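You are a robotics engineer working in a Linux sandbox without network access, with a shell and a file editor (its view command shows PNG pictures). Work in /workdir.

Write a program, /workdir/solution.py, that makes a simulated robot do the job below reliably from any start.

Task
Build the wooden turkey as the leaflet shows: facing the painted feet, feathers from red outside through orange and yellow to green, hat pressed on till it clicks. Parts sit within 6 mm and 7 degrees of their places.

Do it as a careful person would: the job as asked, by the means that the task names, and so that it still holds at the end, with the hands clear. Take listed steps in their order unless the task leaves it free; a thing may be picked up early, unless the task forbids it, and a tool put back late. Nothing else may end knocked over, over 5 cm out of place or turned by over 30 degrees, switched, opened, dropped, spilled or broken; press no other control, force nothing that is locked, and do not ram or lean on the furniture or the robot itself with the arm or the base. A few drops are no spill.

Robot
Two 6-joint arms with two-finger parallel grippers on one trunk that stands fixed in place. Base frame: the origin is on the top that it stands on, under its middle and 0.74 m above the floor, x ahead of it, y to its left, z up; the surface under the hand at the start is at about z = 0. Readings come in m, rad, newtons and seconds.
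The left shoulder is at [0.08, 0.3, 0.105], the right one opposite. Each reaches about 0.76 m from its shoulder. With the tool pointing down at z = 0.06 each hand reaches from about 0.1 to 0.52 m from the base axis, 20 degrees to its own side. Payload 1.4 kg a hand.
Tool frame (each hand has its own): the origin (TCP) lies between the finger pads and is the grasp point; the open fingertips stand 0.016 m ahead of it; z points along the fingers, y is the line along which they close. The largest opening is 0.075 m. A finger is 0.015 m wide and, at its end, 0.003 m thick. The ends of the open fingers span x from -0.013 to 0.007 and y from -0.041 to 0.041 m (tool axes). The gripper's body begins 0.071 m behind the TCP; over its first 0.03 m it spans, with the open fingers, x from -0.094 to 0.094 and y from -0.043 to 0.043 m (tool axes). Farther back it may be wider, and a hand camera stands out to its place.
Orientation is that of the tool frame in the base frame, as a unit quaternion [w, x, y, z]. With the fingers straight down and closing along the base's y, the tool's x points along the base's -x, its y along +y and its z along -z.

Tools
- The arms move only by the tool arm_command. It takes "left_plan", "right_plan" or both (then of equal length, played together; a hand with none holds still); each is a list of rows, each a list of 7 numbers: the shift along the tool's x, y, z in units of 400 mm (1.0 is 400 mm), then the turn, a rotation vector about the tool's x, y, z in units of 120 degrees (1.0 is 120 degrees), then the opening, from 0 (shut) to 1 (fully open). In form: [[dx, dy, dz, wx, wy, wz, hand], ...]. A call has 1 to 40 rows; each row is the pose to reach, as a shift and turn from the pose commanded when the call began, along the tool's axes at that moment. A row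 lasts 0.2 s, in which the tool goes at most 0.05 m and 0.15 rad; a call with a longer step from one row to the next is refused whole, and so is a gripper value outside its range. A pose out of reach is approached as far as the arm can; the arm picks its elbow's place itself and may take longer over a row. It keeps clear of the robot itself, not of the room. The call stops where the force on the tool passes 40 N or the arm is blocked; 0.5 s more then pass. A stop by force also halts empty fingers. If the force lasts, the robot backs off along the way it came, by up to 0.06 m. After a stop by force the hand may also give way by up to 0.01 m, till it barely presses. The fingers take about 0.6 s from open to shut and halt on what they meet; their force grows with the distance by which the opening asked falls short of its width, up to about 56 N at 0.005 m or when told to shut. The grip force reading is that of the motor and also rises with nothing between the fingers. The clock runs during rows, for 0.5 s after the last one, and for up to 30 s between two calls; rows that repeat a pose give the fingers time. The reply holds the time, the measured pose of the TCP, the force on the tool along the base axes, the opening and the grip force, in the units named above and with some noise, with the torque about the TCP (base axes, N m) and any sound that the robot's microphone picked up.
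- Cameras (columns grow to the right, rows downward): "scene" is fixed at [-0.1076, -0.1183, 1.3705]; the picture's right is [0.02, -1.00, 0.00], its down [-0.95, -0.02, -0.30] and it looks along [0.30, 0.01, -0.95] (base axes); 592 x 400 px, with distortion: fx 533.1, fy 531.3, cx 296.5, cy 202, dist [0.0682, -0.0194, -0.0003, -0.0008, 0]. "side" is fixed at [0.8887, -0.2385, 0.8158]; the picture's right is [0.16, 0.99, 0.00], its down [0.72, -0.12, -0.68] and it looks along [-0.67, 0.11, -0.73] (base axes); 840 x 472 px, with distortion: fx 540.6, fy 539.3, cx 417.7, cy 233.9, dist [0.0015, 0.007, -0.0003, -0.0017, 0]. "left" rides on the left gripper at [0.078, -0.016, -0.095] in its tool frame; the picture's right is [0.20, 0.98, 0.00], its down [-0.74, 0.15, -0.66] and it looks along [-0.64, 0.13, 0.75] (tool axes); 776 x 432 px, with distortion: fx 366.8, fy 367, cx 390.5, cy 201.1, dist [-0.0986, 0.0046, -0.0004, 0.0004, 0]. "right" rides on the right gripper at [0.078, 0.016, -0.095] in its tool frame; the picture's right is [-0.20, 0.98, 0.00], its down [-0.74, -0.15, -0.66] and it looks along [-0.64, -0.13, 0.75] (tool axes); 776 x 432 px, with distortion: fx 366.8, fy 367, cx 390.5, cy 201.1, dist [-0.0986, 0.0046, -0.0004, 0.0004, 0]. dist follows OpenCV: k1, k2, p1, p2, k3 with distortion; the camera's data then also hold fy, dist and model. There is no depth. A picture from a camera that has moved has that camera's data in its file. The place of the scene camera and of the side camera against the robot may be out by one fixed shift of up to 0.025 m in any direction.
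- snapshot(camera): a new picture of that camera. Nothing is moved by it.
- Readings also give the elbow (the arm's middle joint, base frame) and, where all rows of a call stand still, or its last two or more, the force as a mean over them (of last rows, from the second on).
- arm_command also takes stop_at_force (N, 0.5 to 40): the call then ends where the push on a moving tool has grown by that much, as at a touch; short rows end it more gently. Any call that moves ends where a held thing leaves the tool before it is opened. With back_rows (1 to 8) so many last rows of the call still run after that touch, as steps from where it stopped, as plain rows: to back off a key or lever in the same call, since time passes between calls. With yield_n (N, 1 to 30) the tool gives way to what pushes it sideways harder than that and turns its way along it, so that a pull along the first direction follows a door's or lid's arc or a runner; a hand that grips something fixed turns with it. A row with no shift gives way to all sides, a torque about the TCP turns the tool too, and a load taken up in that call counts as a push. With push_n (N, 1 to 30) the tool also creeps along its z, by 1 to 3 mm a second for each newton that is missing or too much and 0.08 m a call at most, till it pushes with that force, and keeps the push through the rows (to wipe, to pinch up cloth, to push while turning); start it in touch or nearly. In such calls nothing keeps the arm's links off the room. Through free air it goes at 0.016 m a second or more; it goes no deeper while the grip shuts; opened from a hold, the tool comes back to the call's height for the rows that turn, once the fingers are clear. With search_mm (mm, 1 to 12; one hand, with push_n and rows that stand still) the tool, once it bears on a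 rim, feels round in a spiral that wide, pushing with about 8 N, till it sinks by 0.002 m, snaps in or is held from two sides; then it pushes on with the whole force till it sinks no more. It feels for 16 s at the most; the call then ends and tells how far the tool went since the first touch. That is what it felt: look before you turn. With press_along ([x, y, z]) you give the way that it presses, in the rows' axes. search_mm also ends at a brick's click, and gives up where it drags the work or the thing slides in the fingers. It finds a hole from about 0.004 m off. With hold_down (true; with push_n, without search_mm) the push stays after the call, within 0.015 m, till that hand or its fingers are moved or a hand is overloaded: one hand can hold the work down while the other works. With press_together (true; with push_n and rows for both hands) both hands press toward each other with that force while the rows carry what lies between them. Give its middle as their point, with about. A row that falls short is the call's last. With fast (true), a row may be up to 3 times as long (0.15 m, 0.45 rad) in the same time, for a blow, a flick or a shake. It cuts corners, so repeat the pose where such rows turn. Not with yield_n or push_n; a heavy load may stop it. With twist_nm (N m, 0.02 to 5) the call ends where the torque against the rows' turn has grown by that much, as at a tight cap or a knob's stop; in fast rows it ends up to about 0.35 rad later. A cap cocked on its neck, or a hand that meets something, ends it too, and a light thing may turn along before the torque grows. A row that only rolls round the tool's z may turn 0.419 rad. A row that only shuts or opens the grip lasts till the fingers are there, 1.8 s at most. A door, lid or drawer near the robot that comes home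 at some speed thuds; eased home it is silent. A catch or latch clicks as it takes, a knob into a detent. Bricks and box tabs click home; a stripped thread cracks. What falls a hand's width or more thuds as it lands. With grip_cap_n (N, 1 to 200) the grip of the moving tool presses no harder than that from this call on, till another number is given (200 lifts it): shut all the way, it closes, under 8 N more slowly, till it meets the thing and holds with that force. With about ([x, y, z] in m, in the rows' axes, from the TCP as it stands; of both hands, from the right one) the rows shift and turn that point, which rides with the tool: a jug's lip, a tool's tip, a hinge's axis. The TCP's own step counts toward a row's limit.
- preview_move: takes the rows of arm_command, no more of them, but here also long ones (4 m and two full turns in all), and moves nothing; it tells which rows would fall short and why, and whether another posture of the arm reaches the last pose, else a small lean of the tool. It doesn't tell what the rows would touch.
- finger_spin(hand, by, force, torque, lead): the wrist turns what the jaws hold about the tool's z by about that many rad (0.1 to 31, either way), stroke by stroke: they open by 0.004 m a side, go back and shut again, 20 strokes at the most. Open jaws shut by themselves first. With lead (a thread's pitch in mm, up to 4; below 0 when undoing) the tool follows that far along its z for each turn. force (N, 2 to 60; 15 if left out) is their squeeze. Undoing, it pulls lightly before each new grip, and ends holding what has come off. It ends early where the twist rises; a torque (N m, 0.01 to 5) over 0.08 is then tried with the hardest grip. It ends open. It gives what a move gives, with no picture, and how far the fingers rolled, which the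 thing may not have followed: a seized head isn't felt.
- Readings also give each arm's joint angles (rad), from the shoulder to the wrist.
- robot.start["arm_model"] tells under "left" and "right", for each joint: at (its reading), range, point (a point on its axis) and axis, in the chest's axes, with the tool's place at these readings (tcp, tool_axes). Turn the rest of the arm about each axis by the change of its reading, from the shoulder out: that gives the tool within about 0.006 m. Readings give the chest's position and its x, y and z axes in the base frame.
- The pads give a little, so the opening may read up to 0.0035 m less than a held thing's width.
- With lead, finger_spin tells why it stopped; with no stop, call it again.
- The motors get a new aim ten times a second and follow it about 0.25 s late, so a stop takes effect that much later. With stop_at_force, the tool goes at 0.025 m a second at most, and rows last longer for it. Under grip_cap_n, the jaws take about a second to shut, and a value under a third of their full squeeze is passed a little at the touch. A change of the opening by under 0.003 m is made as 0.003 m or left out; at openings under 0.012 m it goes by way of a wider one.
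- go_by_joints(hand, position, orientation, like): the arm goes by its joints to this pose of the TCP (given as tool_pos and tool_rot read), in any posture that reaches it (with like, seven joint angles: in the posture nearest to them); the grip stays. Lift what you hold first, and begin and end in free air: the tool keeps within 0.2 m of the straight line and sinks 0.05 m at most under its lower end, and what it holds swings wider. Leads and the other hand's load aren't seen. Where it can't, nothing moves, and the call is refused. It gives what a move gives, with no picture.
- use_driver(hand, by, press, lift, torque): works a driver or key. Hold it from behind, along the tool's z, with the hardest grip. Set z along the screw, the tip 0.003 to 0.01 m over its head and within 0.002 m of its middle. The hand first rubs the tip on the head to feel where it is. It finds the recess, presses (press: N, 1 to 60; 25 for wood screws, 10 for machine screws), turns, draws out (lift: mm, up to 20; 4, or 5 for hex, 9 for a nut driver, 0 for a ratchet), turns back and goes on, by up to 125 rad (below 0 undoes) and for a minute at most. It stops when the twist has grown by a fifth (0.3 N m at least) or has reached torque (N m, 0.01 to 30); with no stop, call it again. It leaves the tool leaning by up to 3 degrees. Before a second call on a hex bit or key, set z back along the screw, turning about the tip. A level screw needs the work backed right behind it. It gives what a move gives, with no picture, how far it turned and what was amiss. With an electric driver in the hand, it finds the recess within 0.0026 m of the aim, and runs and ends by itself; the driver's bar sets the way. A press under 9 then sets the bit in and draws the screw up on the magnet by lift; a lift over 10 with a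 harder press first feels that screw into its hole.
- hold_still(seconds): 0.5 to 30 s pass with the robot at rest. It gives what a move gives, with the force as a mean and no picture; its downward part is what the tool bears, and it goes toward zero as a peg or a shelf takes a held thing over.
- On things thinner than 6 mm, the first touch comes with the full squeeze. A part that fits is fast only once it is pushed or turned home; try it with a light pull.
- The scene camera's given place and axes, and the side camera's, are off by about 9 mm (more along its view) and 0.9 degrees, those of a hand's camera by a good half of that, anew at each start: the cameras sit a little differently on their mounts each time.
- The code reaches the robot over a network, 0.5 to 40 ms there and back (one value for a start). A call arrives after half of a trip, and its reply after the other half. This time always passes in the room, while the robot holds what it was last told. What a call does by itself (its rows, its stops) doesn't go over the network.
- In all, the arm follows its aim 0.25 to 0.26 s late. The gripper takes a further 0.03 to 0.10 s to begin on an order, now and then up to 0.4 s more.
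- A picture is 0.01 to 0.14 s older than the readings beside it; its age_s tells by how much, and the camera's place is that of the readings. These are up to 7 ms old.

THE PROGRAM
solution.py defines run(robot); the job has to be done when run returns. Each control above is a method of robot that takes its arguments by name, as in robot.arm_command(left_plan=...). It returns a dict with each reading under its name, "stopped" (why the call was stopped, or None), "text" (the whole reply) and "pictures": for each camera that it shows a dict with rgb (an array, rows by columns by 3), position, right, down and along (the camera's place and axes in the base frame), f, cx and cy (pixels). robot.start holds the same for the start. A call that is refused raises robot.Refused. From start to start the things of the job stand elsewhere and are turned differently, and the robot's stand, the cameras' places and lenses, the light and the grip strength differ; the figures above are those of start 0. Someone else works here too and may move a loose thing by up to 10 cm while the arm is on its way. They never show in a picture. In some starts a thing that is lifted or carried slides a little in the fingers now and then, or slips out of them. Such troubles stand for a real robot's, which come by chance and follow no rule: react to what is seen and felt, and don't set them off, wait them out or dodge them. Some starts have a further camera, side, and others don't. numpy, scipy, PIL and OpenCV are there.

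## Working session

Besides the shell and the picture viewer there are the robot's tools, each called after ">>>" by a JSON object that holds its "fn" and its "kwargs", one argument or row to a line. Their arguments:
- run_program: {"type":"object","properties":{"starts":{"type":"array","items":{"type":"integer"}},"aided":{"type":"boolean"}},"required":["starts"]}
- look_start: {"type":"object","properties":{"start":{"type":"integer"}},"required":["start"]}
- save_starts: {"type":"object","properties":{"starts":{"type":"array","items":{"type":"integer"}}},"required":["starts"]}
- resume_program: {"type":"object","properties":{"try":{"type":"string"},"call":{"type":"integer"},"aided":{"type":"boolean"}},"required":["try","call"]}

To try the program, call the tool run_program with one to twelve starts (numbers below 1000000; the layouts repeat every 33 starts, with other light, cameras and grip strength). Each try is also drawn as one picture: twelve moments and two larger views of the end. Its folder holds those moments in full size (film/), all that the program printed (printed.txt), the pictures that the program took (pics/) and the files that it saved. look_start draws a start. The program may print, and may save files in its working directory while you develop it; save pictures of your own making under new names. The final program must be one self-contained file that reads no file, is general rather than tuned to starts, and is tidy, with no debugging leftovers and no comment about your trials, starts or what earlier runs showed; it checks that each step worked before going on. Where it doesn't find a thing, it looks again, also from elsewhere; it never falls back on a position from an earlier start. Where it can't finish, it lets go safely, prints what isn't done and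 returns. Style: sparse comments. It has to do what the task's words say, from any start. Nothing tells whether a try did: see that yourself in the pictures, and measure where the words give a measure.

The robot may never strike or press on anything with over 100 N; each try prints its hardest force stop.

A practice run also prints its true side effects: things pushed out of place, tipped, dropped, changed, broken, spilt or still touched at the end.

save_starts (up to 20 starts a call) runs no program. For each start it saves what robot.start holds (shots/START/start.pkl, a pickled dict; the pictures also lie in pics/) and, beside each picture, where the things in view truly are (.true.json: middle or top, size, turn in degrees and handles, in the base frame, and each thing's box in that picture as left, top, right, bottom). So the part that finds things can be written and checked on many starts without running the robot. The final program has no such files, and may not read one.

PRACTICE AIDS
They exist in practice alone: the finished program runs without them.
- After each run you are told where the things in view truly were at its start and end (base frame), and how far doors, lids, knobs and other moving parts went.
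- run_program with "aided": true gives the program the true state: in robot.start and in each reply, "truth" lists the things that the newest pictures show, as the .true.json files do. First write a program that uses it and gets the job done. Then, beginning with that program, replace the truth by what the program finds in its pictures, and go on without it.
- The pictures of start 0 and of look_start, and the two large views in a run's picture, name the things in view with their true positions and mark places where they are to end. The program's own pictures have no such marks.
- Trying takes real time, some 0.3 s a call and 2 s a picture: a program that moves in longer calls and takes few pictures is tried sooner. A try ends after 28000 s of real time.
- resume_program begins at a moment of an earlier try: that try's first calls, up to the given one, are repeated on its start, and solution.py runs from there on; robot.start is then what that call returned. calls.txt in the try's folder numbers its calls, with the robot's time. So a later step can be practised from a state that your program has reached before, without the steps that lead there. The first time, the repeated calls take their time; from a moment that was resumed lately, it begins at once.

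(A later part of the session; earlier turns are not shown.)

```bash
cd /workdir; dev/stub; cat solution.py; wc -l src/*; cat src/k_job.py
```

```text
import os,sys; os.environ['OMP_NUM_THREADS']=os.environ['OPENBLAS_NUM_THREADS']='1'; sys.path.insert(0,'/workdir/dev')
from dbg import *
cv2.setNumThreads(1)
def run(robot): whole(robot)
      6 src/HEAD.txt
      0 src/__pycache__
    206 src/a_base.py
    167 src/b_shapes.py
    230 src/c_kit.py
    294 src/d_vision.py
    366 src/e_world.py
    193 src/f_find.py
    158 src/g_space.py
    328 src/h_plan.py
    240 src/i_pilot.py
     74 src/j_seek.py
    479 src/k_job.py
   2741 total
from j_seek import *

# ---------------------------------------------------------------- the job

ASIDES = ((0, 0), (0, 0), (0, 1.2), (0, -1.2))
LEANS = ((0, 0), (0, 0), (1.5, 0), (-1.5, 0), (0, 2.5), (0, -2.5))
GROUNDING = 0.0045
TRIES_PER_STEP = 10


def strayed(A, B, thing, mm, degrees):
    """Is the thing's pose B that far from A?"""
    middles = [apply(T, thing.shape.middle) for T in (A, B)]
    return np.linalg.norm(middles[0] - middles[1]) > mm / 1000 or gap(A, B)[1] > rad(degrees)


class Seating:
    """Steers a held part into its socket by sight."""

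    def __init__(self, builder, step, hold):
        self.builder, self.world, self.step, self.hold, self.hand = builder, builder.world, step, hold, hold.hand
        self.arm = builder.arms[hold.hand]
        self.thing, self.eyes = self.arm.held, [hold.hand]
        self.expected = step.pose(), self.thing.local

    def tool(self, height, aside=(0, 0)):
        """The tool's pose that brings the tenon's tip to this height over the socket's mouth."""
        return self.step.pose() @ pose([*aside, height + self.thing.kind.depth]) @ self.hold.turn @ inv(self.thing.local)

    def tip(self):
        """Where the tenon's tip is, from the middle of the socket's mouth."""
        kind = self.thing.kind
        return apply(inv(self.step.pose()) @ self.thing.pose(), -Z * kind.tenon) + Z * (kind.tenon - kind.depth)

    def tip_doubt(self):
        A = (inv(self.step.pose()) @ self.thing.pose())[:3, :3] @ adjoint(pose(Z * self.thing.kind.tenon))[:3]
        return A @ self.world.belief.doubt(self.step.owner, self.thing) @ A.T

    def watch(self):
        step, thing, (socket, in_hand) = self.step, self.thing, self.expected
        for eye in self.eyes:
            self.builder.look(eye)
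        self.builder.way_out[self.hand] = None, self.tool(HOVER)
        if thing.misses or step.owner.misses or strayed(socket, step.pose(), thing, 15, 12) or strayed(in_hand, thing.local, thing, 8, 8):
            raise Mishap(f"the {thing.name} or its place has shifted")
        return self.tip()

    def call_helper(self):
        """Let the free hand's camera see the socket across the line of sight of the hand that holds the part."""
        T, helper = self.step.pose(), other_hand(self.hand)
        across = unit(np.cross(T[:3, 2], (T - self.world.cameras[self.hand].pose())[:3, 3]))
        goal = self.builder.viewpoint(helper, apply(T, 0.012 * Z), 0.17, 0.3, lambda sight: 4 * np.abs(sight @ across))
        if self.builder.visit(helper, goal):
            self.eyes.append(helper)

    def sinks(self, aside):
        """Lower the tenon, feeling round in small circles where it rests on the rim."""
        for height in (-0.004, -0.008):
            for radius in (0, 0.0015, 0.003):
                angles = np.arange(9 if radius else 0) * math.pi / 4
                ring = [self.tool(height, aside + radius * np.array([math.cos(a), math.sin(a)])) for a in angles]
                self.builder.slide(self.hand, *ring, self.tool(height, aside), pace=0.0015 if radius else 0.0025, touching=True)
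                if self.tip()[2] < height + 0.003:
                    break
            else:
                return False
        return True

    def enter(self):
        """Bring the tenon over the socket and into it; lift and aim anew where it meets the rim."""
        builder, hand, thing, home = self.builder, self.hand, self.thing, self.tool(-self.thing.kind.depth)
        builder.make_way(hand, self.tool(HOVER), home, shifted(home, self.hold.back))
        builder.travel(hand, builder.angles_for(hand, self.tool(HOVER)))
        self.watch()
        if thing.name == "wing" or np.trace(self.tip_doubt()[:2, :2]) > 0.001 ** 2:
            self.call_helper()
        asides = [np.array(aside) / 1000 for aside in ASIDES]
        for attempt in range(24):
            aside, allowed = asides[0], 0.001 + 0.00005 * attempt
            builder.slide(hand, self.tool(0.011, aside), self.tool(0.0025, aside), pace=0.003)
            if np.abs(self.tip()[:2] - aside).max() > 1.6 * allowed or np.abs(self.watch()[:2] - aside).max() > allowed:
                continue
            if self.sinks(asides.pop(0)):
                return
            if not asides:
                break
            builder.slide(hand, shifted(self.arm.pose(), 0.011 * self.step.pose()[:3, 2]), pace=0.006)
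            for shaken in [thing] + self.step.owner.chain():
                shaken.loosen(shaken.leeway() * (0.5 if shaken.parent else 0.1))
            self.watch()
            if len(self.eyes) == 1:
                self.call_helper()
        raise Mishap(f"the {thing.name} does not go in")

    def push_home(self):
        builder, depth = self.builder, self.thing.kind.depth
        if self.thing.name == "hat":
            return self.press_on()
        for extra in (0.001, 0.004, 0.008):
            builder.slide(self.hand, self.tool(-depth - extra), pace=0.004, touching=True)
            builder.relax(self.hand)
            offset = self.watch()
            if offset[2] < 0.0025 - depth:
                break
        if offset[2] > 0.005 - depth or np.abs(offset[:2]).max() > 0.004:
            raise Mishap(f"the {self.thing.name} does not go home")

    def press_on(self):
        """Press the hat harder and harder till it clicks. From then on it is fast, whatever else has gone amiss."""
        builder = self.builder
        try:
            builder.slide(self.hand, self.tool(-self.thing.kind.depth - 0.001), pace=0.004, touching=True)
            for force in HAT_FORCES:
                if not builder.clicked:
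                    builder.press(self.hand, self.step.pose(), force)
            builder.relax(self.hand)
            self.watch()
        except Mishap:
            if not builder.clicked:
                raise
        if not builder.clicked:
            raise Mishap("the hat does not click")


class Builder(Seeker):
    def __init__(self, robot):
        super().__init__(robot)
        self.steps = build_steps(self.world)
        self.way_out = dict.fromkeys(HANDS)
        self.trying = []

    # ---- taking

    def back_out(self, hand, pace=0.01):
        """Leave a tight place by the way noted on going in."""
        if self.way_out[hand]:
            (opening, goal), self.way_out[hand] = self.way_out[hand], None
            if not self.arms[hand].held and opening:
                self.set_fingers(hand, opening)
            self.slide(hand, goal, pace=pace, roughly=True)

    def reach_for(self, thing, hold):
        """Go to a part and put the open fingers around it, by the cameras of the hands there."""
        hand, arm, planned, name = hold.hand, self.arms[hold.hand], thing.pose(), thing.name
        eyes = [other_hand(hand), hand] if isinstance(thing.parent, Arm) else [hand]
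        self.ready_fingers(hand, hold.opening)
        self.travel(hand, self.angles_for(hand, shifted(hold.tool(planned), hold.back)))
        self.way_out[hand] = hold.opening, arm.pose()
        for share in (1, 0.35, 0, 0, 0):
            if share < 1:
                self.slide(hand, shifted(hold.tool(thing.pose()), hold.back * share), pace=0.01 if share else 0.006)
            seen = self.sees(thing, eyes)
            self.world.sort_feathers()
            if seen is False or thing.name != name or strayed(planned, thing.pose(), thing, 15, 12 if name != "hat" else 90):
                raise Mishap(f"the {name} is not as it was thought to be")
            if gap(arm.pose(), hold.tool(thing.pose()))[0] < 0.0025:
                break

    def close_on(self, thing, hold):
        """Shut the fingers on a part and hang it on that hand."""
        hand, arm = hold.hand, self.arms[hold.hand]
        self.set_fingers(hand, 0)
        if abs(arm.width - hold.grasp.width + 0.0015) > 0.0035:
            thing.misses += 1
            raise Mishap(f"the fingers shut to {arm.width * 1000:.0f} mm on the {thing.name}")
        thing.rebase(arm, hold.turn)
        arm.held, arm.grasp = thing, hold.grasp
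        A = adjoint(inv(thing.local))
        skewed = math.degrees(min(gap(hold.turn, t)[1] for t in thing.kind.turns))
        thing.loosen(A @ spread(np.array([0.4, 2.5, 0.4]) + skewed / 5, np.array([2.5, 0.8, 2.5]) + skewed / 3) @ A.T)
        self.centre_in_hand(arm)

    def centre_in_hand(self, arm):
        """A gripped part lies midway between the pads and square to them."""
        thing, G = arm.held, arm.grasp.pose
        off = unstep(thing.local @ G)
        square = step(off * [1, 0, 1, 0, 1, 0]) @ inv(G)
        lean = 0.3 if abs(G[1, 1]) > 0.9 and thing.name != "hat" else 3.0
        A = adjoint(thing.local)
        H = A.T @ np.diag([0, 1 / 0.0002 ** 2, 0, 1 / rad(lean) ** 2, 0, 1 / rad(lean) ** 2]) @ A
        self.world.belief.update(arm, thing, square, H)

    def pick(self, thing, hold):
        hand, site = hold.hand, site_of(thing)
        self.trying = [(hand, hold.tool(site.pose))]
        self.make_way(hand, *(shifted(hold.tool(site.pose), away) for away in (0, hold.back, site.axis * site.rise)))
        self.reach_for(thing, hold)
        site, holder = site_of(thing), thing.parent
        if hold.grasp.shallow and not holder:
            self.slide(hand, shifted(hold.tool(site.pose), -GROUNDING * Z), pace=0.003, touching=True)
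        self.close_on(thing, hold)
        self.way_out[hand] = None, shifted(self.arms[hand].pose(), site.axis * site.rise)
        if holder:
            self.draw_out(hand, site, holder)
        else:
            self.back_out(hand, 0.007)
        self.check_held(hand)

    def draw_out(self, hand, site, holder):
        """Pull a part from its socket. A part that leans binds there and lifts the holder, which weighs the hand down."""
        arm = self.arms[hand]
        thing, pivot = arm.held, pose(-Z * arm.held.kind.tenon / 2)
        seat = (thing.pose() @ pivot)[:3, 3]
        for lean in LEANS:
            now = thing.pose() @ pivot
            upright = frame(now[:3, 3] + site.axis * (site.axis @ (seat - now[:3, 3])), site.axis, now[:3, 1])
            start = upright @ pose(R=rot(np.radians([*lean, 0]))) @ inv(pivot) @ inv(thing.local)
            out = shifted(start, site.axis * site.rise)
            self.slide(hand, start, out, pace=0.006, touching=True)
            if self.shortfall(hand, out, site.axis) > 0.005:
                self.slide(hand, shifted(out, site.axis * 0.008), pace=0.006, touching=True)
            if self.shortfall(hand, out, site.axis) < 0.005 and self.reply[hand + "_wrist_force"] @ site.axis > -4.5 - 10 * thing.kind.mass:
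                self.way_out[hand] = None
                return
            for shaken in holder.chain():
                shaken.loosen(shaken.leeway())
        self.slide(hand, start, pace=0.006, touching=True)
        arm.held = None
        thing.rebase(holder)
        self.way_out[hand] = arm.grasp.width + 0.01, arm.pose() @ pose(-STANDOFF * Z)
        raise Mishap(f"the {thing.name} sticks in the {holder.name}")

    def shortfall(self, hand, goal, axis):
        return (goal[:3, 3] - self.arms[hand].pose()[:3, 3]) @ axis

    def check_held(self, hand):
        thing = self.arms[hand].held
        if self.sees(thing, [hand]) is False:
            raise Mishap(f"the {thing.name} does not sit in the fingers as it should")

    def nudge(self, thing):
        """Push a loose part that cannot be gripped as it lies."""
        push, planned = shove(self.world, thing), thing.pose()
        if push is None:
            return
        hand, start, way, end = push
        self.ready_fingers(hand, 0)
        self.make_way(hand, start, shifted(start, way))
        self.travel(hand, self.angles_for(hand, shifted(start, POKE_HEIGHT * Z)))
        if self.sees(thing, [hand]) is False or strayed(planned, thing.pose(), thing, 10, 10):
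            return
        start = shifted(start, thing.middle() - apply(planned, thing.shape.middle) - 0.002 * Z)
        self.way_out[hand] = None, shifted(start, way + POKE_HEIGHT * Z)
        thing.mislay(end)
        self.slide(hand, shifted(start, 0.02 * Z), start, pace=0.005, touching=True)
        self.slide(hand, shifted(start, way + 0.016 * unit(way)), pace=0.005, touching=True)
        self.back_out(hand)
        self.look_at(thing.middle(), near=0.22)

    def hand_over(self, thing, meeting):
        giver, taker = self.arms[meeting.giver.hand], meeting.taker
        self.make_way(giver.hand, meeting.site @ inv(thing.local))
        self.travel(giver.hand, self.angles_for(giver.hand, meeting.site @ inv(thing.local)))
        taker.back = -STANDOFF * taker.tool(thing.pose())[:3, 2]
        self.reach_for(thing, taker)
        self.close_on(thing, taker)
        giver.held, self.way_out[taker.hand] = None, None
        self.way_out[giver.hand] = giver.grasp.width + HANDOVER_GAPE, giver.pose() @ pose(-STANDOFF * Z)
        self.back_out(giver.hand)
        self.check_held(taker.hand)

    # ---- setting in

    def seat(self, step, hold):
        seating = Seating(self, step, hold)
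        self.trying = [(hold.hand, seating.tool(-step.kind.depth))]
        seating.enter()
        seating.push_home()
        self.let_go(step, seating.thing, hold)

    def set_right(self, step):
        """Look afresh at a part that seems not to be home; if it is not, grip it again and push it in."""
        thing = step.part()
        for _ in range(2):
            if self.done(step) or not step.part():
                return
            thing.stand_in(step.owner, thing.socket)
            thing.loosen(spread(np.array([0, 0, 4]), 0))
            self.confirm([thing], facing=thing.pose()[:3, 1])
        if self.done(step) or not step.part():
            return
        site = Site(thing, thing.pose(), step.pose(), True)
        hold = min((h for hand in HANDS for h in holds(self.world, site, hand, thing.kind.grasps)), key=lambda h: h.cost, default=None)
        if hold is None:
            raise Mishap(f"the {thing.name} is not home and cannot be gripped")
        self.trying = [(hold.hand, hold.tool(site.pose))]
        self.make_way(hold.hand, hold.tool(site.pose), shifted(hold.tool(site.pose), hold.back))
        self.reach_for(thing, hold)
        self.close_on(thing, hold)
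        hold.turn = step.nearest_turn(thing)
        try:
            Seating(self, step, hold).push_home()
        finally:
            self.let_go(step, thing, hold)

    def let_go(self, step, thing, hold):
        hand, arm = hold.hand, self.arms[hold.hand]
        arm.held = None
        thing.rebase(step.owner, inv(hold.turn))
        thing.stand_in(step.owner, step.socket)
        thing.loosen(spread(np.array([0, 0, 2]), 0))
        self.way_out[hand] = hold.opening, shifted(arm.pose(), hold.back)
        self.set_fingers(hand, hold.opening)
        self.make_way(hand, self.way_out[hand][1])
        self.back_out(hand, 0.007)
        if not self.sees(thing, [hand]):
            self.confirm([thing])

    def set_down(self, arm):
        """Lay what the hand holds on a free spot of the table, as nearly at rest as the hand can."""
        thing, rng, count = arm.held, self.world.rng, 1500
        choice, tilt = rng.integers(0, len(thing.kind.rests), count), rng.uniform(0, 1.5, count) * rng.integers(0, 2, count)
        poses = np.array([shifted(lying(thing.shape, rot(Z * rng.uniform(0, 7)) @ rot(X * a) @ rot(Z * rng.uniform(0, 7)) @ thing.kind.rests[k][:3, :3]),
                                  [*FOOT[arm.hand][:2] + rng.uniform([0.15, -0.25], [0.42, 0.25]), 0.002]) for k, a in zip(choice, tilt)])
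        reached = np.flatnonzero(arm.solve(poses @ inv(thing.local))[1] > 0.25)
        space, actual = Space(self.world, arm.hand, alone=True), Grasp(inv(thing.local), arm.grasp.width, 0)
        for k in reached[np.argsort((tilt + 0.3 * choice)[reached])]:
            if clearance([(thing.shape, poses[k:k + 1], 0)], space.obstacles()[1:], 0.04)[0] < 0.04:
                continue
            for hold in holds(self.world, Site(thing, poses[k]), arm.hand, [actual]):
                if np.allclose(hold.turn, np.eye(4)):
                    self.make_way(arm.hand, hold.tool(poses[k]))
                    self.travel(arm.hand, self.angles_for(arm.hand, shifted(hold.tool(poses[k]), 0.03 * Z)))
                    self.slide(arm.hand, shifted(hold.tool(poses[k]), -0.003 * Z), pace=0.005, touching=True)
                    self.lose(arm)
                    self.way_out[arm.hand] = hold.opening, shifted(arm.pose(), hold.back)
                    self.back_out(arm.hand)
                    self.look_at(poses[k, :3, 3])
                    return
        raise Mishap(f"there is no place to put the {thing.name} down")

    # ---- the steps

    def lose(self, arm):
        thing, arm.held = arm.held, None
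        thing.mislay(thing.pose())

    def holder(self):
        return next((arm for arm in self.arms.values() if arm.held), None)

    def spares(self, step):
        self.world.sort_feathers()
        placed = [s.part() for s in self.steps]
        return [t for t in self.world.named(step.name) if t.known() and t not in placed]

    def fetch(self, step):
        """Find a part for the step and pick it up."""
        if not step.owner.known():
            self.hunt(step.owner.known, step.owner.middle())
        if not self.spares(step):
            lost = [t for t in self.world.named(step.name) if not t.known()]
            self.hunt(lambda: self.spares(step) or step.part(), (lost or [step.owner])[0].middle())
        for _ in range(4):
            self.confirm([t for t in self.spares(step) if not t.parent and t.looks < 2 or t.name == "head" and not t.face_votes], 1)
        if step.part():
            return
        if not step.owner.known() or not self.spares(step):
            step.failures += 3
            raise Mishap(f"the {step.name if step.owner.known() else step.owner.name} is not found")
        plan = step.route_from_rest(self.spares(step))
        if plan is None:
            self.confirm(self.spares(step) + [step.owner])
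            for thing in [t for t in self.spares(step) if not t.parent and step.failures][:1]:
                self.nudge(thing)
            raise Mishap(f"no way is found to set in the {step.name}")
        self.pick(plan.thing, plan.first)

    def carry_out(self, step):
        if self.holder() and (self.holder().held.name != step.name or step.part()):
            self.look_at(step.pose()[:3, 3], near=0.22)
            if self.done(step):
                return
            self.set_down(self.holder())
        if not self.holder() and not step.part():
            self.fetch(step)
        if self.holder() and not step.owner.known():
            self.hunt(step.owner.known, step.owner.middle())
        for _ in range(5):
            arm = self.holder()
            plan = arm and step.owner.known() and step.route_from_hand(arm)
            if not plan:
                break
            if plan.meetings:
                self.hand_over(arm.held, plan.meetings[0])
            else:
                self.seat(step, plan.last)
        if self.holder():
            self.set_down(self.holder())
        self.set_right(step)
        if not self.done(step):
            raise Mishap(f"the {step.name} is not in its place")

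    def recover(self, trouble):
        """Get the hands out of tight places and see how things stand."""
        for arm in self.arms.values():
            if arm.emptied():
                self.lose(arm)
        for arm in sorted(self.arms.values(), key=lambda a: bool(a.held)):
            self.back_out(arm.hand)
        if self.holder() and not isinstance(trouble, (NoWay, Barred)):
            self.measure_in_hand(self.holder())
        if self.doubted():
            for hand in HANDS:
                self.scan(self.look(hand))
        doubted = self.doubted()
        if doubted or not all(t.found for t in self.world.things):
            self.overview()
            self.confirm(doubted)

    def doubted(self):
        return [t for t in self.world.known() if t.misses and not isinstance(t.parent, Arm)]

    def measure_in_hand(self, arm):
        """Show a part that may have slid in the fingers to the other hand's camera; put it down if it is not found."""
        thing, helper = arm.held, other_hand(arm.hand)
        self.park(arm.hand)
        self.visit(helper, self.viewpoint(helper, thing.middle(), 0.16, 0.3, lambda sight: 4 * np.abs(sight @ arm.pose()[:3, 1])))
        for size in (1, 4, 10):
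            thing.loosen(size * thing.leeway())
            across, along = self.sees(thing, [helper]), self.sees(thing, [arm.hand])
            if across or across is None and along is not False:
                return
        self.set_down(arm)

    def done(self, step):
        thing = step.part()
        return bool(thing) and (self.clicked if step.name == "hat" else thing.standout() < 0.004)

    def open_steps(self):
        return [s for s in self.steps if not self.done(s)]

    def build(self):
        """Work through the leaflet until a last look finds every part in its place."""
        step, upset = self.steps[0], None
        for _ in range(150):
            try:
                if upset:
                    self.recover(upset)
                upset = None
                if not self.open_steps():
                    self.confirm([s.part() for s in self.steps], 5)
                if not self.open_steps() or step.failures > TRIES_PER_STEP:
                    return
                step = self.open_steps()[0]
                self.carry_out(step)
            except Exception as trouble:
                print(f"{step.name}: {trouble}")
                self.world.failed_poses += self.trying
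                step.failures, upset, self.trying = step.failures + 1, trouble, []
                if step.failures > 2 * TRIES_PER_STEP:
                    return

    def finish(self):
        """Empty the hands, take them clear and tell what is not done."""
        for _ in range(3):
            try:
                for hand in HANDS:
                    self.back_out(hand)
                if self.holder():
                    self.set_down(self.holder())
                for hand in HANDS:
                    self.park(hand)
                for hand in HANDS:
                    self.withdraw(hand)
                break
            except Exception as trouble:
                print(f"clearing the hands: {trouble}")
        undone = [s.name for s in self.open_steps()]
        print("Not done: " + ", ".join(undone) if undone else "The turkey is built.")


def run(robot):
    builder = Builder(robot)
    try:
        builder.survey()
    except Exception as trouble:
        print(f"looking round: {trouble}")
    builder.build()
    builder.finish()wc: src/__pycache__: Is a directory
```

>>> {"fn": "run_program", "kwargs": {
  "starts": [75,76,77,78,79,80,81,82,83]
}}

```text
start 75: the program ran to its end; ended at 968 s after 786 calls; force stops 0; side effects: none; picture: runs/042_start75/film.png
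truly, at the start (base frame, m): turkey stand middle [0.325, -0.175, 0.013], turned 142.0 degrees; tail block middle [0.334, -0.473, 0.069], turned -114.0 degrees; turkey body middle [0.071, -0.517, 0.053], turned -7.0 degrees; turkey wing middle [0.204, -0.398, 0.032], turned 66.0 degrees; turkey wing middle [0.159, -0.497, 0.032], turned -114.0 degrees; turkey head middle [0.299, -0.682, 0.009], turned -43.0 degrees; red feather middle [0.302, 0.072, 0.076], turned -91.0 degrees; orange feather middle [0.393, 0.152, 0.076], turned -91.0 degrees; yellow feather middle [0.391, -0.01, 0.076], turned -91.0 degrees; green feather middle [0.303, 0.126, 0.076], turned -91.0 degrees; yellow feather middle [0.393, 0.098, 0.076], turned -91.0 degrees; orange feather middle [0.301, 0.018, 0.076], turned -91.0 degrees; red feather middle [0.392, 0.044, 0.076], turned -91.0 degrees; turkey hat middle [0.345, 0.261, 0.015], turned 43.0 degrees; turkey leaflet middle [0.582, -0.143, 0.133], turned -88.0 degrees; feather holder middle [0.344, 0.071, 0.011], turned -91.0 degrees
truly, at the end (base frame, m): turkey stand middle [0.325, -0.175, 0.013], turned 142.0 degrees; tail block middle [0.298, -0.211, 0.069], turned -38.0 degrees; turkey body middle [0.335, -0.164, 0.065], turned -38.0 degrees; turkey wing middle [0.382, -0.201, 0.079], turned -38.0 degrees; turkey wing middle [0.287, -0.126, 0.079], turned 142.0 degrees; turkey head middle [0.338, -0.16, 0.148], turned 142.0 degrees; red feather middle [0.228, -0.157, 0.137], turned 142.0 degrees; orange feather middle [0.247, -0.172, 0.158], turned -38.0 degrees; yellow feather middle [0.325, -0.233, 0.172], turned -38.0 degrees; green feather middle [0.298, -0.21, 0.177], turned -38.0 degrees; yellow feather middle [0.271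, -0.189, 0.172], turned -38.0 degrees; orange feather middle [0.347, -0.252, 0.158], turned -38.0 degrees; red feather middle [0.367, -0.266, 0.137], turned 142.0 degrees; turkey hat middle [0.335, -0.164, 0.205], turned -10.0 degrees; feather holder middle [0.344, 0.071, 0.011], turned -91.0 degrees
hat: the hat is not found
orange: the orange is not as it was thought to be
The turkey is built.

start 76: the program ran to its end; ended at 853 s after 737 calls; force stops 0; side effects: none; picture: runs/042_start76/film.png
truly, at the start (base frame, m): turkey stand middle [0.366, -0.182, 0.013], turned -57.0 degrees; tail block middle [0.465, -0.529, 0.069], turned -96.0 degrees; turkey body middle [0.192, -0.312, 0.053], turned -73.0 degrees; turkey wing middle [0.317, -0.5, 0.032], turned 84.0 degrees; turkey wing middle [0.307, -0.608, 0.032], turned -96.0 degrees; turkey head middle [0.464, -0.37, 0.009], turned 82.0 degrees; red feather middle [0.34, 0.071, 0.076], turned -68.0 degrees; orange feather middle [0.393, 0.18, 0.076], turned -68.0 degrees; yellow feather middle [0.454, 0.03, 0.076], turned -68.0 degrees; green feather middle [0.32, 0.121, 0.076], turned -68.0 degrees; yellow feather middle [0.413, 0.13, 0.076], turned -68.0 degrees; orange feather middle [0.36, 0.021, 0.076], turned -68.0 degrees; red feather middle [0.434, 0.08, 0.076], turned -68.0 degrees; turkey hat middle [0.136, -0.016, 0.015], turned 0.0 degrees; feather holder middle [0.379, 0.087, 0.011], turned -68.0 degrees; turkey leaflet middle [0.674, -0.216, 0.133], turned -91.0 degrees
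truly, at the end (base frame, m): turkey stand middle [0.367, -0.183, 0.013], turned -58.0 degrees; tail block middle [0.405, -0.159, 0.069], turned -58.0 degrees; turkey body middle [0.354, -0.191, 0.065], turned -57.0 degrees; turkey wing middle [0.387, -0.242, 0.079], turned -57.0 degrees; turkey wing middle [0.321, -0.14, 0.079], turned 123.0 degrees; turkey head middle [0.349, -0.194, 0.148], turned -57.0 degrees; red feather middle [0.357, -0.085, 0.137], turned -58.0 degrees; orange feather middle [0.371, -0.105, 0.158], turned -58.0 degrees; yellow feather middle [0.423, -0.189, 0.172], turned -58.0 degrees; green feather middle [0.406, -0.159, 0.177], turned -59.0 degrees; yellow feather middle [0.387, -0.129, 0.172], turned -58.0 degrees; orange feather middle [0.438, -0.214, 0.158], turned 122.0 degrees; red feather middle [0.452, -0.234, 0.137], turned -58.0 degrees; turkey hat middle [0.352, -0.192, 0.205], turned -116.0 degrees; feather holder middle [0.379, 0.087, 0.011], turned -68.0 degrees
tail: the tail does not sit in the fingers as it should
The turkey is built.

start 77: the program ran to its end; ended at 1042 s after 923 calls; force stops 0; side effects: none; picture: runs/042_start77/film.png
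truly, at the start (base frame, m): turkey stand middle [0.356, -0.204, 0.013], turned -8.0 degrees; tail block middle [0.433, -0.41, 0.069], turned -85.0 degrees; turkey body middle [0.537, -0.427, 0.053], turned -114.0 degrees; turkey wing middle [0.283, -0.409, 0.032], turned 95.0 degrees; turkey wing middle [0.293, -0.518, 0.032], turned -85.0 degrees; turkey head middle [0.164, -0.408, 0.009], turned -119.0 degrees; red feather middle [0.273, 0.166, 0.076], turned -109.0 degrees; orange feather middle [0.384, 0.214, 0.076], turned -109.0 degrees; yellow feather middle [0.332, 0.061, 0.076], turned -109.0 degrees; green feather middle [0.29, 0.212, 0.076], turned -109.0 degrees; yellow feather middle [0.367, 0.163, 0.076], turned -109.0 degrees; orange feather middle [0.256, 0.115, 0.076], turned -109.0 degrees; red feather middle [0.35, 0.112, 0.076], turned -109.0 degrees; turkey hat middle [0.49, 0.156, 0.015], turned 25.0 degrees; feather holder middle [0.313, 0.153, 0.011], turned -109.0 degrees; parts holder middle [0.362, -0.457, 0.013], turned -85.0 degrees
truly, at the end (base frame, m): turkey stand middle [0.356, -0.204, 0.013], turned -8.0 degrees; tail block middle [0.363, -0.159, 0.069], turned -8.0 degrees; turkey body middle [0.355, -0.219, 0.065], turned 171.0 degrees; turkey wing middle [0.295, -0.21, 0.079], turned 171.0 degrees; turkey wing middle [0.414, -0.228, 0.079], turned -9.0 degrees; turkey head middle [0.354, -0.223, 0.148], turned -8.0 degrees; red feather middle [0.45, -0.172, 0.137], turned 172.0 degrees; orange feather middle [0.426, -0.168, 0.158], turned 172.0 degrees; yellow feather middle [0.329, -0.154, 0.172], turned 172.0 degrees; green feather middle [0.363, -0.159, 0.177], turned 171.0 degrees; yellow feather middle [0.397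, -0.164, 0.172], turned 172.0 degrees; orange feather middle [0.3, -0.148, 0.158], turned 172.0 degrees; red feather middle [0.276, -0.145, 0.137], turned 172.0 degrees; turkey hat middle [0.354, -0.219, 0.205], turned 11.0 degrees; feather holder middle [0.313, 0.153, 0.011], turned -109.0 degrees
The turkey is built.

start 78: the program ran to its end; ended at 921 s after 772 calls; force stops 0; side effects: none; picture: runs/042_start78/film.png
truly, at the start (base frame, m): turkey stand middle [0.377, -0.149, 0.013], turned 118.0 degrees; tail block middle [0.466, -0.469, 0.069], turned -89.0 degrees; turkey body middle [0.209, -0.422, 0.053], turned 18.0 degrees; turkey wing middle [0.315, -0.458, 0.032], turned 91.0 degrees; turkey wing middle [0.317, -0.567, 0.032], turned -89.0 degrees; turkey head middle [0.291, -0.344, 0.01], turned -120.0 degrees; red feather middle [0.24, 0.107, 0.076], turned -87.0 degrees; orange feather middle [0.326, 0.193, 0.076], turned -87.0 degrees; yellow feather middle [0.334, 0.031, 0.076], turned -87.0 degrees; green feather middle [0.237, 0.161, 0.076], turned -87.0 degrees; yellow feather middle [0.328, 0.139, 0.076], turned -87.0 degrees; orange feather middle [0.243, 0.053, 0.076], turned -87.0 degrees; red feather middle [0.331, 0.085, 0.076], turned -87.0 degrees; turkey hat middle [0.111, 0.01, 0.015], turned 72.0 degrees; parts holder middle [0.391, -0.511, 0.013], turned -89.0 degrees; feather holder middle [0.282, 0.109, 0.011], turned -87.0 degrees
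truly, at the end (base frame, m): turkey stand middle [0.377, -0.149, 0.013], turned 118.0 degrees; tail block middle [0.337, -0.169, 0.069], turned -62.0 degrees; turkey body middle [0.39, -0.142, 0.065], turned 116.0 degrees; turkey wing middle [0.363, -0.088, 0.079], turned 116.0 degrees; turkey wing middle [0.417, -0.196, 0.079], turned -64.0 degrees; turkey head middle [0.394, -0.139, 0.148], turned 117.0 degrees; red feather middle [0.378, -0.247, 0.137], turned -62.0 degrees; orange feather middle [0.307, -0.113, 0.158], turned -62.0 degrees; yellow feather middle [0.354, -0.2, 0.172], turned -62.0 degrees; green feather middle [0.337, -0.169, 0.177], turned 118.0 degrees; yellow feather middle [0.321, -0.138, 0.172], turned -62.0 degrees; orange feather middle [0.365, -0.226, 0.158], turned -62.0 degrees; red feather middle [0.296, -0.091, 0.137], turned -62.0 degrees; turkey hat middle [0.39, -0.142, 0.205], turned -57.0 degrees; feather holder middle [0.282, 0.11, 0.011], turned -87.0 degrees; parts holder middle [0.391, -0.511, 0.013], turned -89.0 degrees
head: the head is not as it was thought to be
The turkey is built.

start 79: the program ran to its end; ended at 834 s after 740 calls; force stops 0; side effects: none; picture: runs/042_start79/film.png
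truly, at the start (base frame, m): turkey stand middle [0.314, -0.173, 0.013], turned 85.0 degrees; tail block middle [0.445, -0.43, 0.069], turned -90.0 degrees; turkey body middle [0.543, -0.548, 0.053], turned 22.0 degrees; turkey wing middle [0.295, -0.415, 0.032], turned 90.0 degrees; turkey wing middle [0.295, -0.525, 0.032], turned -90.0 degrees; turkey head middle [0.432, -0.65, 0.009], turned -32.0 degrees; red feather middle [0.271, 0.103, 0.076], turned -115.0 degrees; orange feather middle [0.387, 0.137, 0.076], turned -115.0 degrees; yellow feather middle [0.317, -0.009, 0.076], turned -115.0 degrees; green feather middle [0.294, 0.151, 0.076], turned -115.0 degrees; yellow feather middle [0.364, 0.089, 0.076], turned -115.0 degrees; orange feather middle [0.248, 0.054, 0.076], turned -115.0 degrees; red feather middle [0.34, 0.04, 0.076], turned -115.0 degrees; turkey hat middle [0.191, 0.255, 0.015], turned -86.0 degrees; parts holder middle [0.37, -0.47, 0.013], turned -90.0 degrees; feather holder middle [0.309, 0.085, 0.011], turned -115.0 degrees
truly, at the end (base frame, m): turkey stand middle [0.314, -0.173, 0.013], turned 85.0 degrees; tail block middle [0.27, -0.169, 0.069], turned 85.0 degrees; turkey body middle [0.329, -0.173, 0.065], turned 85.0 degrees; turkey wing middle [0.334, -0.113, 0.079], turned 85.0 degrees; turkey wing middle [0.324, -0.234, 0.079], turned -95.0 degrees; turkey head middle [0.334, -0.174, 0.148], turned 85.0 degrees; red feather middle [0.277, -0.081, 0.137], turned -95.0 degrees; orange feather middle [0.275, -0.105, 0.158], turned -95.0 degrees; yellow feather middle [0.267, -0.204, 0.172], turned -95.0 degrees; green feather middle [0.269, -0.169, 0.177], turned -95.0 degrees; yellow feather middle [0.272,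 -0.134, 0.172], turned -95.0 degrees; orange feather middle [0.262, -0.232, 0.158], turned -95.0 degrees; red feather middle [0.262, -0.257, 0.137], turned -95.0 degrees; turkey hat middle [0.329, -0.174, 0.205], turned 0.0 degrees; feather holder middle [0.31, 0.084, 0.011], turned -116.0 degrees
The turkey is built.

start 80: the program ran to its end; ended at 934 s after 799 calls; force stops 0; side effects: none; picture: runs/042_start80/film.png
truly, at the start (base frame, m): turkey stand middle [0.206, -0.056, 0.013], turned 71.0 degrees; tail block middle [0.374, -0.379, 0.069], turned -118.0 degrees; turkey body middle [0.544, -0.418, 0.053], turned -24.0 degrees; turkey wing middle [0.249, -0.296, 0.032], turned 62.0 degrees; turkey wing middle [0.197, -0.392, 0.032], turned -118.0 degrees; turkey head middle [0.122, -0.452, 0.012], turned 149.0 degrees; red feather middle [0.347, 0.232, 0.076], turned -86.0 degrees; orange feather middle [0.434, 0.315, 0.076], turned -87.0 degrees; yellow feather middle [0.442, 0.156, 0.076], turned -86.0 degrees; green feather middle [0.344, 0.286, 0.076], turned -86.0 degrees; yellow feather middle [0.436, 0.268, 0.076], turned -86.0 degrees; orange feather middle [0.35, 0.178, 0.076], turned -86.0 degrees; red feather middle [0.438, 0.21, 0.076], turned -86.0 degrees; turkey hat middle [0.243, 0.129, 0.015], turned -22.0 degrees; feather holder middle [0.389, 0.234, 0.011], turned -86.0 degrees; parts holder middle [0.289, -0.379, 0.013], turned -118.0 degrees
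truly, at the end (base frame, m): turkey stand middle [0.206, -0.056, 0.013], turned 71.0 degrees; tail block middle [0.163, -0.042, 0.069], turned -109.0 degrees; turkey body middle [0.22, -0.061, 0.065], turned 71.0 degrees; turkey wing middle [0.239, -0.004, 0.079], turned 71.0 degrees; turkey wing middle [0.2, -0.118, 0.079], turned -109.0 degrees; turkey head middle [0.224, -0.062, 0.148], turned 71.0 degrees; red feather middle [0.135, -0.125, 0.137], turned -109.0 degrees; orange feather middle [0.183, 0.019, 0.158], turned 71.0 degrees; yellow feather middle [0.152, -0.075, 0.172], turned 71.0 degrees; green feather middle [0.162, -0.041, 0.177], turned 71.0 degrees; yellow feather middle [0.175, -0.009, 0.172], turned -109.0 degrees; orange feather middle [0.142, -0.102, 0.158], turned 71.0 degrees; red feather middle [0.191, 0.042, 0.137], turned -109.0 degrees; turkey hat middle [0.219, -0.061, 0.205], turned -89.0 degrees; feather holder middle [0.39, 0.235, 0.011], turned -86.0 degrees
The turkey is built.

start 81: the program ran to its end; ended at 981 s after 821 calls; force stops 0; side effects: none; picture: runs/042_start81/film.png
truly, at the start (base frame, m): turkey stand middle [0.411, -0.076, 0.013], turned -150.0 degrees; tail block middle [0.468, -0.348, 0.069], turned -96.0 degrees; turkey body middle [0.192, -0.309, 0.053], turned 156.0 degrees; turkey wing middle [0.32, -0.317, 0.032], turned 84.0 degrees; turkey wing middle [0.308, -0.425, 0.032], turned -96.0 degrees; turkey head middle [0.162, -0.436, 0.009], turned -23.0 degrees; red feather middle [0.285, 0.212, 0.076], turned -91.0 degrees; orange feather middle [0.376, 0.296, 0.076], turned -91.0 degrees; yellow feather middle [0.373, 0.134, 0.076], turned -91.0 degrees;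 green feather middle [0.286, 0.271, 0.076], turned -91.0 degrees; yellow feather middle [0.375, 0.242, 0.076], turned -91.0 degrees; orange feather middle [0.284, 0.163, 0.076], turned -91.0 degrees; red feather middle [0.374, 0.188, 0.076], turned -91.0 degrees; turkey hat middle [0.207, 0.176, 0.015], turned 104.0 degrees; parts holder middle [0.389, -0.38, 0.013], turned -96.0 degrees; feather holder middle [0.327, 0.216, 0.011], turned -91.0 degrees
truly, at the end (base frame, m): turkey stand middle [0.411, -0.076, 0.013], turned -150.0 degrees; tail block middle [0.434, -0.115, 0.069], turned -150.0 degrees; turkey body middle [0.403, -0.063, 0.065], turned -150.0 degrees; turkey wing middle [0.351, -0.093, 0.079], turned -150.0 degrees; turkey wing middle [0.456, -0.033, 0.079], turned 30.0 degrees; turkey head middle [0.4, -0.059, 0.148], turned -150.0 degrees; red feather middle [0.358, -0.16, 0.137], turned -150.0 degrees; orange feather middle [0.378, -0.146, 0.158], turned -150.0 degrees; yellow feather middle [0.464, -0.097, 0.172], turned -150.0 degrees; green feather middle [0.434, -0.115, 0.177], turned -150.0 degrees; yellow feather middle [0.403, -0.13, 0.172], turned -150.0 degrees; orange feather middle [0.489, -0.083, 0.158], turned -150.0 degrees; red feather middle [0.51, -0.07, 0.137], turned -150.0 degrees; turkey hat middle [0.403, -0.063, 0.205], turned 48.0 degrees; feather holder middle [0.327, 0.216, 0.011], turned -91.0 degrees; parts holder middle [0.389, -0.38, 0.013], turned -96.0 degrees
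head: the right arm was stopped: stopped in row 5 (right hand): the held thing left the tool; the commanded pose is now the measured one
The turkey is built.

start 82: the program ran to its end; ended at 868 s after 796 calls; force stops 0; side effects: none; picture: runs/042_start82/film.png
truly, at the start (base frame, m): turkey stand middle [0.236, -0.114, 0.013], turned -32.0 degrees; tail block middle [0.445, -0.33, 0.069], turned -90.0 degrees; turkey body middle [0.419, -0.551, 0.053], turned -67.0 degrees; turkey wing middle [0.295, -0.316, 0.032], turned 90.0 degrees; turkey wing middle [0.295, -0.425, 0.032], turned -90.0 degrees; turkey head middle [0.448, -0.113, 0.009], turned 88.0 degrees; red feather middle [0.34, 0.242, 0.076], turned -83.0 degrees; orange feather middle [0.42, 0.333, 0.076], turned -83.0 degrees; yellow feather middle [0.44, 0.167, 0.076], turned -83.0 degrees; green feather middle [0.334, 0.295, 0.076], turned -83.0 degrees; yellow feather middle [0.426, 0.279, 0.076], turned -83.0 degrees; orange feather middle [0.346, 0.188, 0.076], turned -83.0 degrees; red feather middle [0.432, 0.225, 0.076], turned -83.0 degrees; turkey hat middle [0.234, 0.062, 0.015], turned -68.0 degrees; feather holder middle [0.382, 0.247, 0.011], turned -83.0 degrees; parts holder middle [0.37, -0.37, 0.013], turned -90.0 degrees
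truly, at the end (base frame, m): turkey stand middle [0.236, -0.114, 0.013], turned -32.0 degrees; tail block middle [0.26, -0.076, 0.069], turned -32.0 degrees; turkey body middle [0.229, -0.127, 0.065], turned -32.0 degrees; turkey wing middle [0.281, -0.159, 0.08], turned -32.0 degrees; turkey wing middle [0.178, -0.095, 0.079], turned 148.0 degrees; turkey head middle [0.226, -0.131, 0.148], turned -31.0 degrees; red feather middle [0.335, -0.122, 0.137], turned 148.0 degrees; orange feather middle [0.315, -0.109, 0.158], turned -32.0 degrees; yellow feather middle [0.232, -0.055, 0.172], turned 148.0 degrees; green feather middle [0.26, -0.076, 0.177], turned 149.0 degrees; yellow feather middle [0.291, -0.092, 0.172], turned -32.0 degrees; orange feather middle [0.206, -0.042, 0.158], turned -32.0 degrees; red feather middle [0.185, -0.029, 0.137], turned -32.0 degrees; turkey hat middle [0.229, -0.127, 0.205], turned -64.0 degrees; parts holder middle [0.37, -0.37, 0.013], turned -90.0 degrees; feather holder middle [0.382, 0.247, 0.011], turned -83.0 degrees
The turkey is built.

start 83: the program ran to its end; ended at 906 s after 784 calls; force stops 0; side effects: none; picture: runs/042_start83/film.png
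truly, at the start (base frame, m): turkey stand middle [0.276, -0.17, 0.013], turned 162.0 degrees; tail block middle [0.444, -0.434, 0.069], turned -82.0 degrees; turkey body middle [0.152, -0.463, 0.053], turned -128.0 degrees; turkey wing middle [0.294, -0.44, 0.032], turned 98.0 degrees; turkey wing middle [0.309, -0.548, 0.032], turned -82.0 degrees; turkey head middle [0.348, -0.319, 0.009], turned 92.0 degrees; red feather middle [0.312, 0.112, 0.076], turned -61.0 degrees; orange feather middle [0.352, 0.226, 0.076], turned -61.0 degrees; yellow feather middle [0.43, 0.085, 0.076], turned -61.0 degrees; green feather middle [0.286, 0.159, 0.076], turned -61.0 degrees; yellow feather middle [0.378, 0.179, 0.076], turned -61.0 degrees; orange feather middle [0.338, 0.065, 0.076], turned -61.0 degrees; red feather middle [0.404, 0.132, 0.076], turned -61.0 degrees; turkey hat middle [0.147, 0.235, 0.015], turned -13.0 degrees; feather holder middle [0.349, 0.132, 0.011], turned -61.0 degrees; parts holder middle [0.376, -0.484, 0.013], turned -82.0 degrees
truly, at the end (base frame, m): turkey stand middle [0.276, -0.17, 0.013], turned 162.0 degrees; tail block middle [0.262, -0.213, 0.069], turned -17.0 degrees; turkey body middle [0.281, -0.156, 0.065], turned -18.0 degrees; turkey wing middle [0.338, -0.174, 0.079], turned -18.0 degrees; turkey wing middle [0.223, -0.138, 0.079], turned 162.0 degrees; turkey head middle [0.282, -0.151, 0.148], turned 163.0 degrees; red feather middle [0.346, -0.239, 0.137], turned 163.0 degrees; orange feather middle [0.202, -0.192, 0.158], turned 163.0 degrees; yellow feather middle [0.296, -0.221, 0.172], turned 162.0 degrees; green feather middle [0.262, -0.211, 0.177], turned 163.0 degrees; yellow feather middle [0.229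, -0.201, 0.172], turned 163.0 degrees; orange feather middle [0.324, -0.23, 0.158], turned 163.0 degrees; red feather middle [0.178, -0.185, 0.137], turned -17.0 degrees; turkey hat middle [0.281, -0.156, 0.205], turned -3.0 degrees; feather holder middle [0.349, 0.132, 0.011], turned -61.0 degrees
The turkey is built.
```

```bash
cd /workdir; dev/S 042; dev/build; wc solution.py; head -30 solution.py; cat dev/build
```

```text
## 042_start75 time 1044 881 786 968.0 click True ho 7 helper 4 short 2 2 1 1 0 0 1 1 0 0 0 0 0 0 0 0 1 1 
survey done; missing ['red']
  RENAMED [('orange', 'red', True, array([135.5,   0.3,   0. ,   0. ])), ('red', 'orange', False, array([0., 0., 0., 0.]))]
!!! MISHAP call 272 the hat is not found
  FOUND hat in scene at [345.  259.7  14.8] z [-0. -0.  1.] in None was None
  FOUND orange in scene at [298.7  44.6  76. ] z [0. 0. 1.] in quiver was None
  SHIFT 446 quiver on table [  0.3 -14.1   0. ] 2deg
  SHIFT 450 quiver on table [-3.   6.3 -0. ] 1deg
  SHIFT 457 quiver on table [ 4.5 -8.2 -0.1] 3deg
  SHIFT 467 quiver on table [ 0.6 19.8 -0.1] 1deg
  SHIFT 542 quiver on table [ -4.6 -24.    0.1] 3deg
!!! MISHAP call 542 the orange is not as it was thought to be
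  SHIFT 546 stand on table [ 8.  -5.5 -0. ] 0deg
## 042_start76 time 973 824 737 853.1 click True ho 5 helper 5 short -5 -5 2 2 1 1 0 0 0 0 1 1 2 2 2 2 0 0 -0 -0 
!!! MISHAP call 43 the tail does not sit in the fingers as it should
  SHIFT 48 tail in hand [-5.  0. 24.] 1deg
  SHIFT 49 tail in hand [-4.9  0.1  8.5] 1deg
  SHIFT 413 stand on table [ 2.1 -7.  -0. ] 0deg
## 042_start77 time 1191 1039 923 1042.3 click True ho 10 helper 8 short 1 1 1 1 0 0 1 1 0 0 -2 -2 1 1 -0 -0 1 1 2 2 
  FOUND body in side at [ 550.  -433.2   53. ] z [-0.  0.  1.] in None was [ 549.6 -420.4   53. ]
  FOUND wing in right at [ 296.8 -521.7   31.7] z [-0. -0.  1.] in rack was None
  SHIFT 126 body in hand [-1.5  0.   5.3] 1deg
## 042_start78 time 1046 902 772 920.6 click True ho 6 helper 6 short -0 -0 0 0 2 2 -1 -1 2 2 -0 -0 1 1 -0 -0 1 1 -1 -1 
  SHIFT 70 head on table [-1.5 -0.8 -0.7] 16deg
  SHIFT 221 head on table [-3.6  2.2  0.2] 13deg
  SHIFT 225 rack on table [-7.6 -4.7  0.1] 3deg
!!! MISHAP call 254 the head is not as it was thought to be
  FOUND head in right at [ 287.1 -334.3    9.4] z [-0.8  0.5  0.1] in None was [ 288.  -330.3   11.1]
## 042_start79 time 950 786 740 833.7 click True ho 6 helper 2 short 2 2 3 3 1 1 0 0 -0 -0 0 0 0 0 0 0 0 0 2 2 
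  SHIFT 106 head on table [-3.1 -7.9 -8.2] 179deg
## 042_start80 time 1073 908 799 934.0 click True ho 8 helper 5 short 2 2 1 1 0 0 3 3 1 1 1 1 -1 -1 -1 -1 -3 -3 -0 -0 
  FOUND head in side at [ 137.8 -441.1   14. ] z [0.4 0.9 0.2] in None was [ 144.3 -429.2   16.1]
  SHIFT 269 head in hand [-1.8 -1.1  3.4] 3deg
## 042_start81 time 1073 938 821 980.5 click True ho 6 helper 8 short 1 1 0 0 0 0 -0 -0 0 0 1 1 1 1 1 1 1 1 -1 -1 
  FOUND wing in right at [ 329.6 -326.5   32.2] z [-0. -0.  1.] in rack was None
  SHIFT 80 head on table [-2.6 -6.  -8. ] 179deg
!!! MISHAP call 262 the right arm was stopped: stopped in row 5 (right hand): the held thing left the tool; the commanded pose is now the measured one
  FOUND head in scene at [ 223.  -437.7    9.5] z [-0.5 -0.8  0.1] in None was None
  SHIFT 368 stand on table [-5.8 -4.9  0.1] 1deg
  SHIFT 373 stand on table [ 4.5  5.7 -0. ] 0deg
  SHIFT 602 rack on table [10.4 -3.6  0. ] 0deg
  SHIFT 667 rack on table [-8.3  1.8 -0.3] 0deg
## 042_start82 time 977 829 796 867.7 click True ho 10 helper 3 short 2 2 -0 -0 0 0 -0 -0 1 1 -1 -1 -0 -0 -1 -1 -0 -0 -2 -2 
  SHIFT 259 head in hand [-3.6  0.1 -1.9] 1deg
## 042_start83 time 965 857 784 906.2 click True ho 6 helper 6 short -1 -1 1 1 1 1 2 2 0 0 0 0 0 0 1 1 1 1 1 1 
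  SHIFT 119 wing in hand [4.4 0.  2.4] 4deg
  SHIFT 367 stand on table [-5.1  4.7  0. ] 3deg
  SHIFT 425 stand on table [ -5.8 -10.4   0. ] 1deg
  SHIFT 425 rack on table [-8.2 -6.7 -0. ] 0deg
  SHIFT 425 quiver on table [-7.9 -6.7 -0. ] 0deg
/workdir/solution.py 2741 lines
  2741  16636 136395 solution.py
"""Build the wooden turkey of the leaflet with two arms.

Every thing is a solid model that is fitted to the edges and colours in the pictures. One joint estimate holds
the poses of the things, of the cameras and of the arms' errors. Each step plans grips (with hand-overs where
needed) and free paths, steers the part into its socket by sight, and is checked before the next one begins.
"""
import functools
import heapq
import itertools
import math
import re

import cv2
import numpy as np
from scipy.optimize import linear_sum_assignment
from scipy.spatial import ConvexHull
from scipy.spatial.transform import Rotation

X, Y, Z = np.eye(3)
HANDS = ("left", "right")
rad = math.radians


# ---------------------------------------------------------------- rigid motions

def unit(v):
    v = np.asarray(v, float)
    return v / (np.linalg.norm(v, axis=-1, keepdims=True) + 1e-12)


#!/usr/bin/env python3
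"""build [out]: concatenate src/*.py into one file"""
import glob,re,sys
out=sys.argv[1] if len(sys.argv)>1 else '/workdir/solution.py'
head=open('/workdir/src/HEAD.txt').read()
parts=[]
for f in sorted(glob.glob('/workdir/src/[a-z]_*.py')):
    s=open(f).read()
    s=re.sub(r'^from [a-z]_\w+ import \*\n','',s,flags=re.M).strip('\n')
    parts.append(s)
text=head+parts[0]
for p in parts[1:]:
    text+='\n\n\n'+p
open(out,'w').write(text+'\n')
print(out,text.count('\n')+1,'lines')
```

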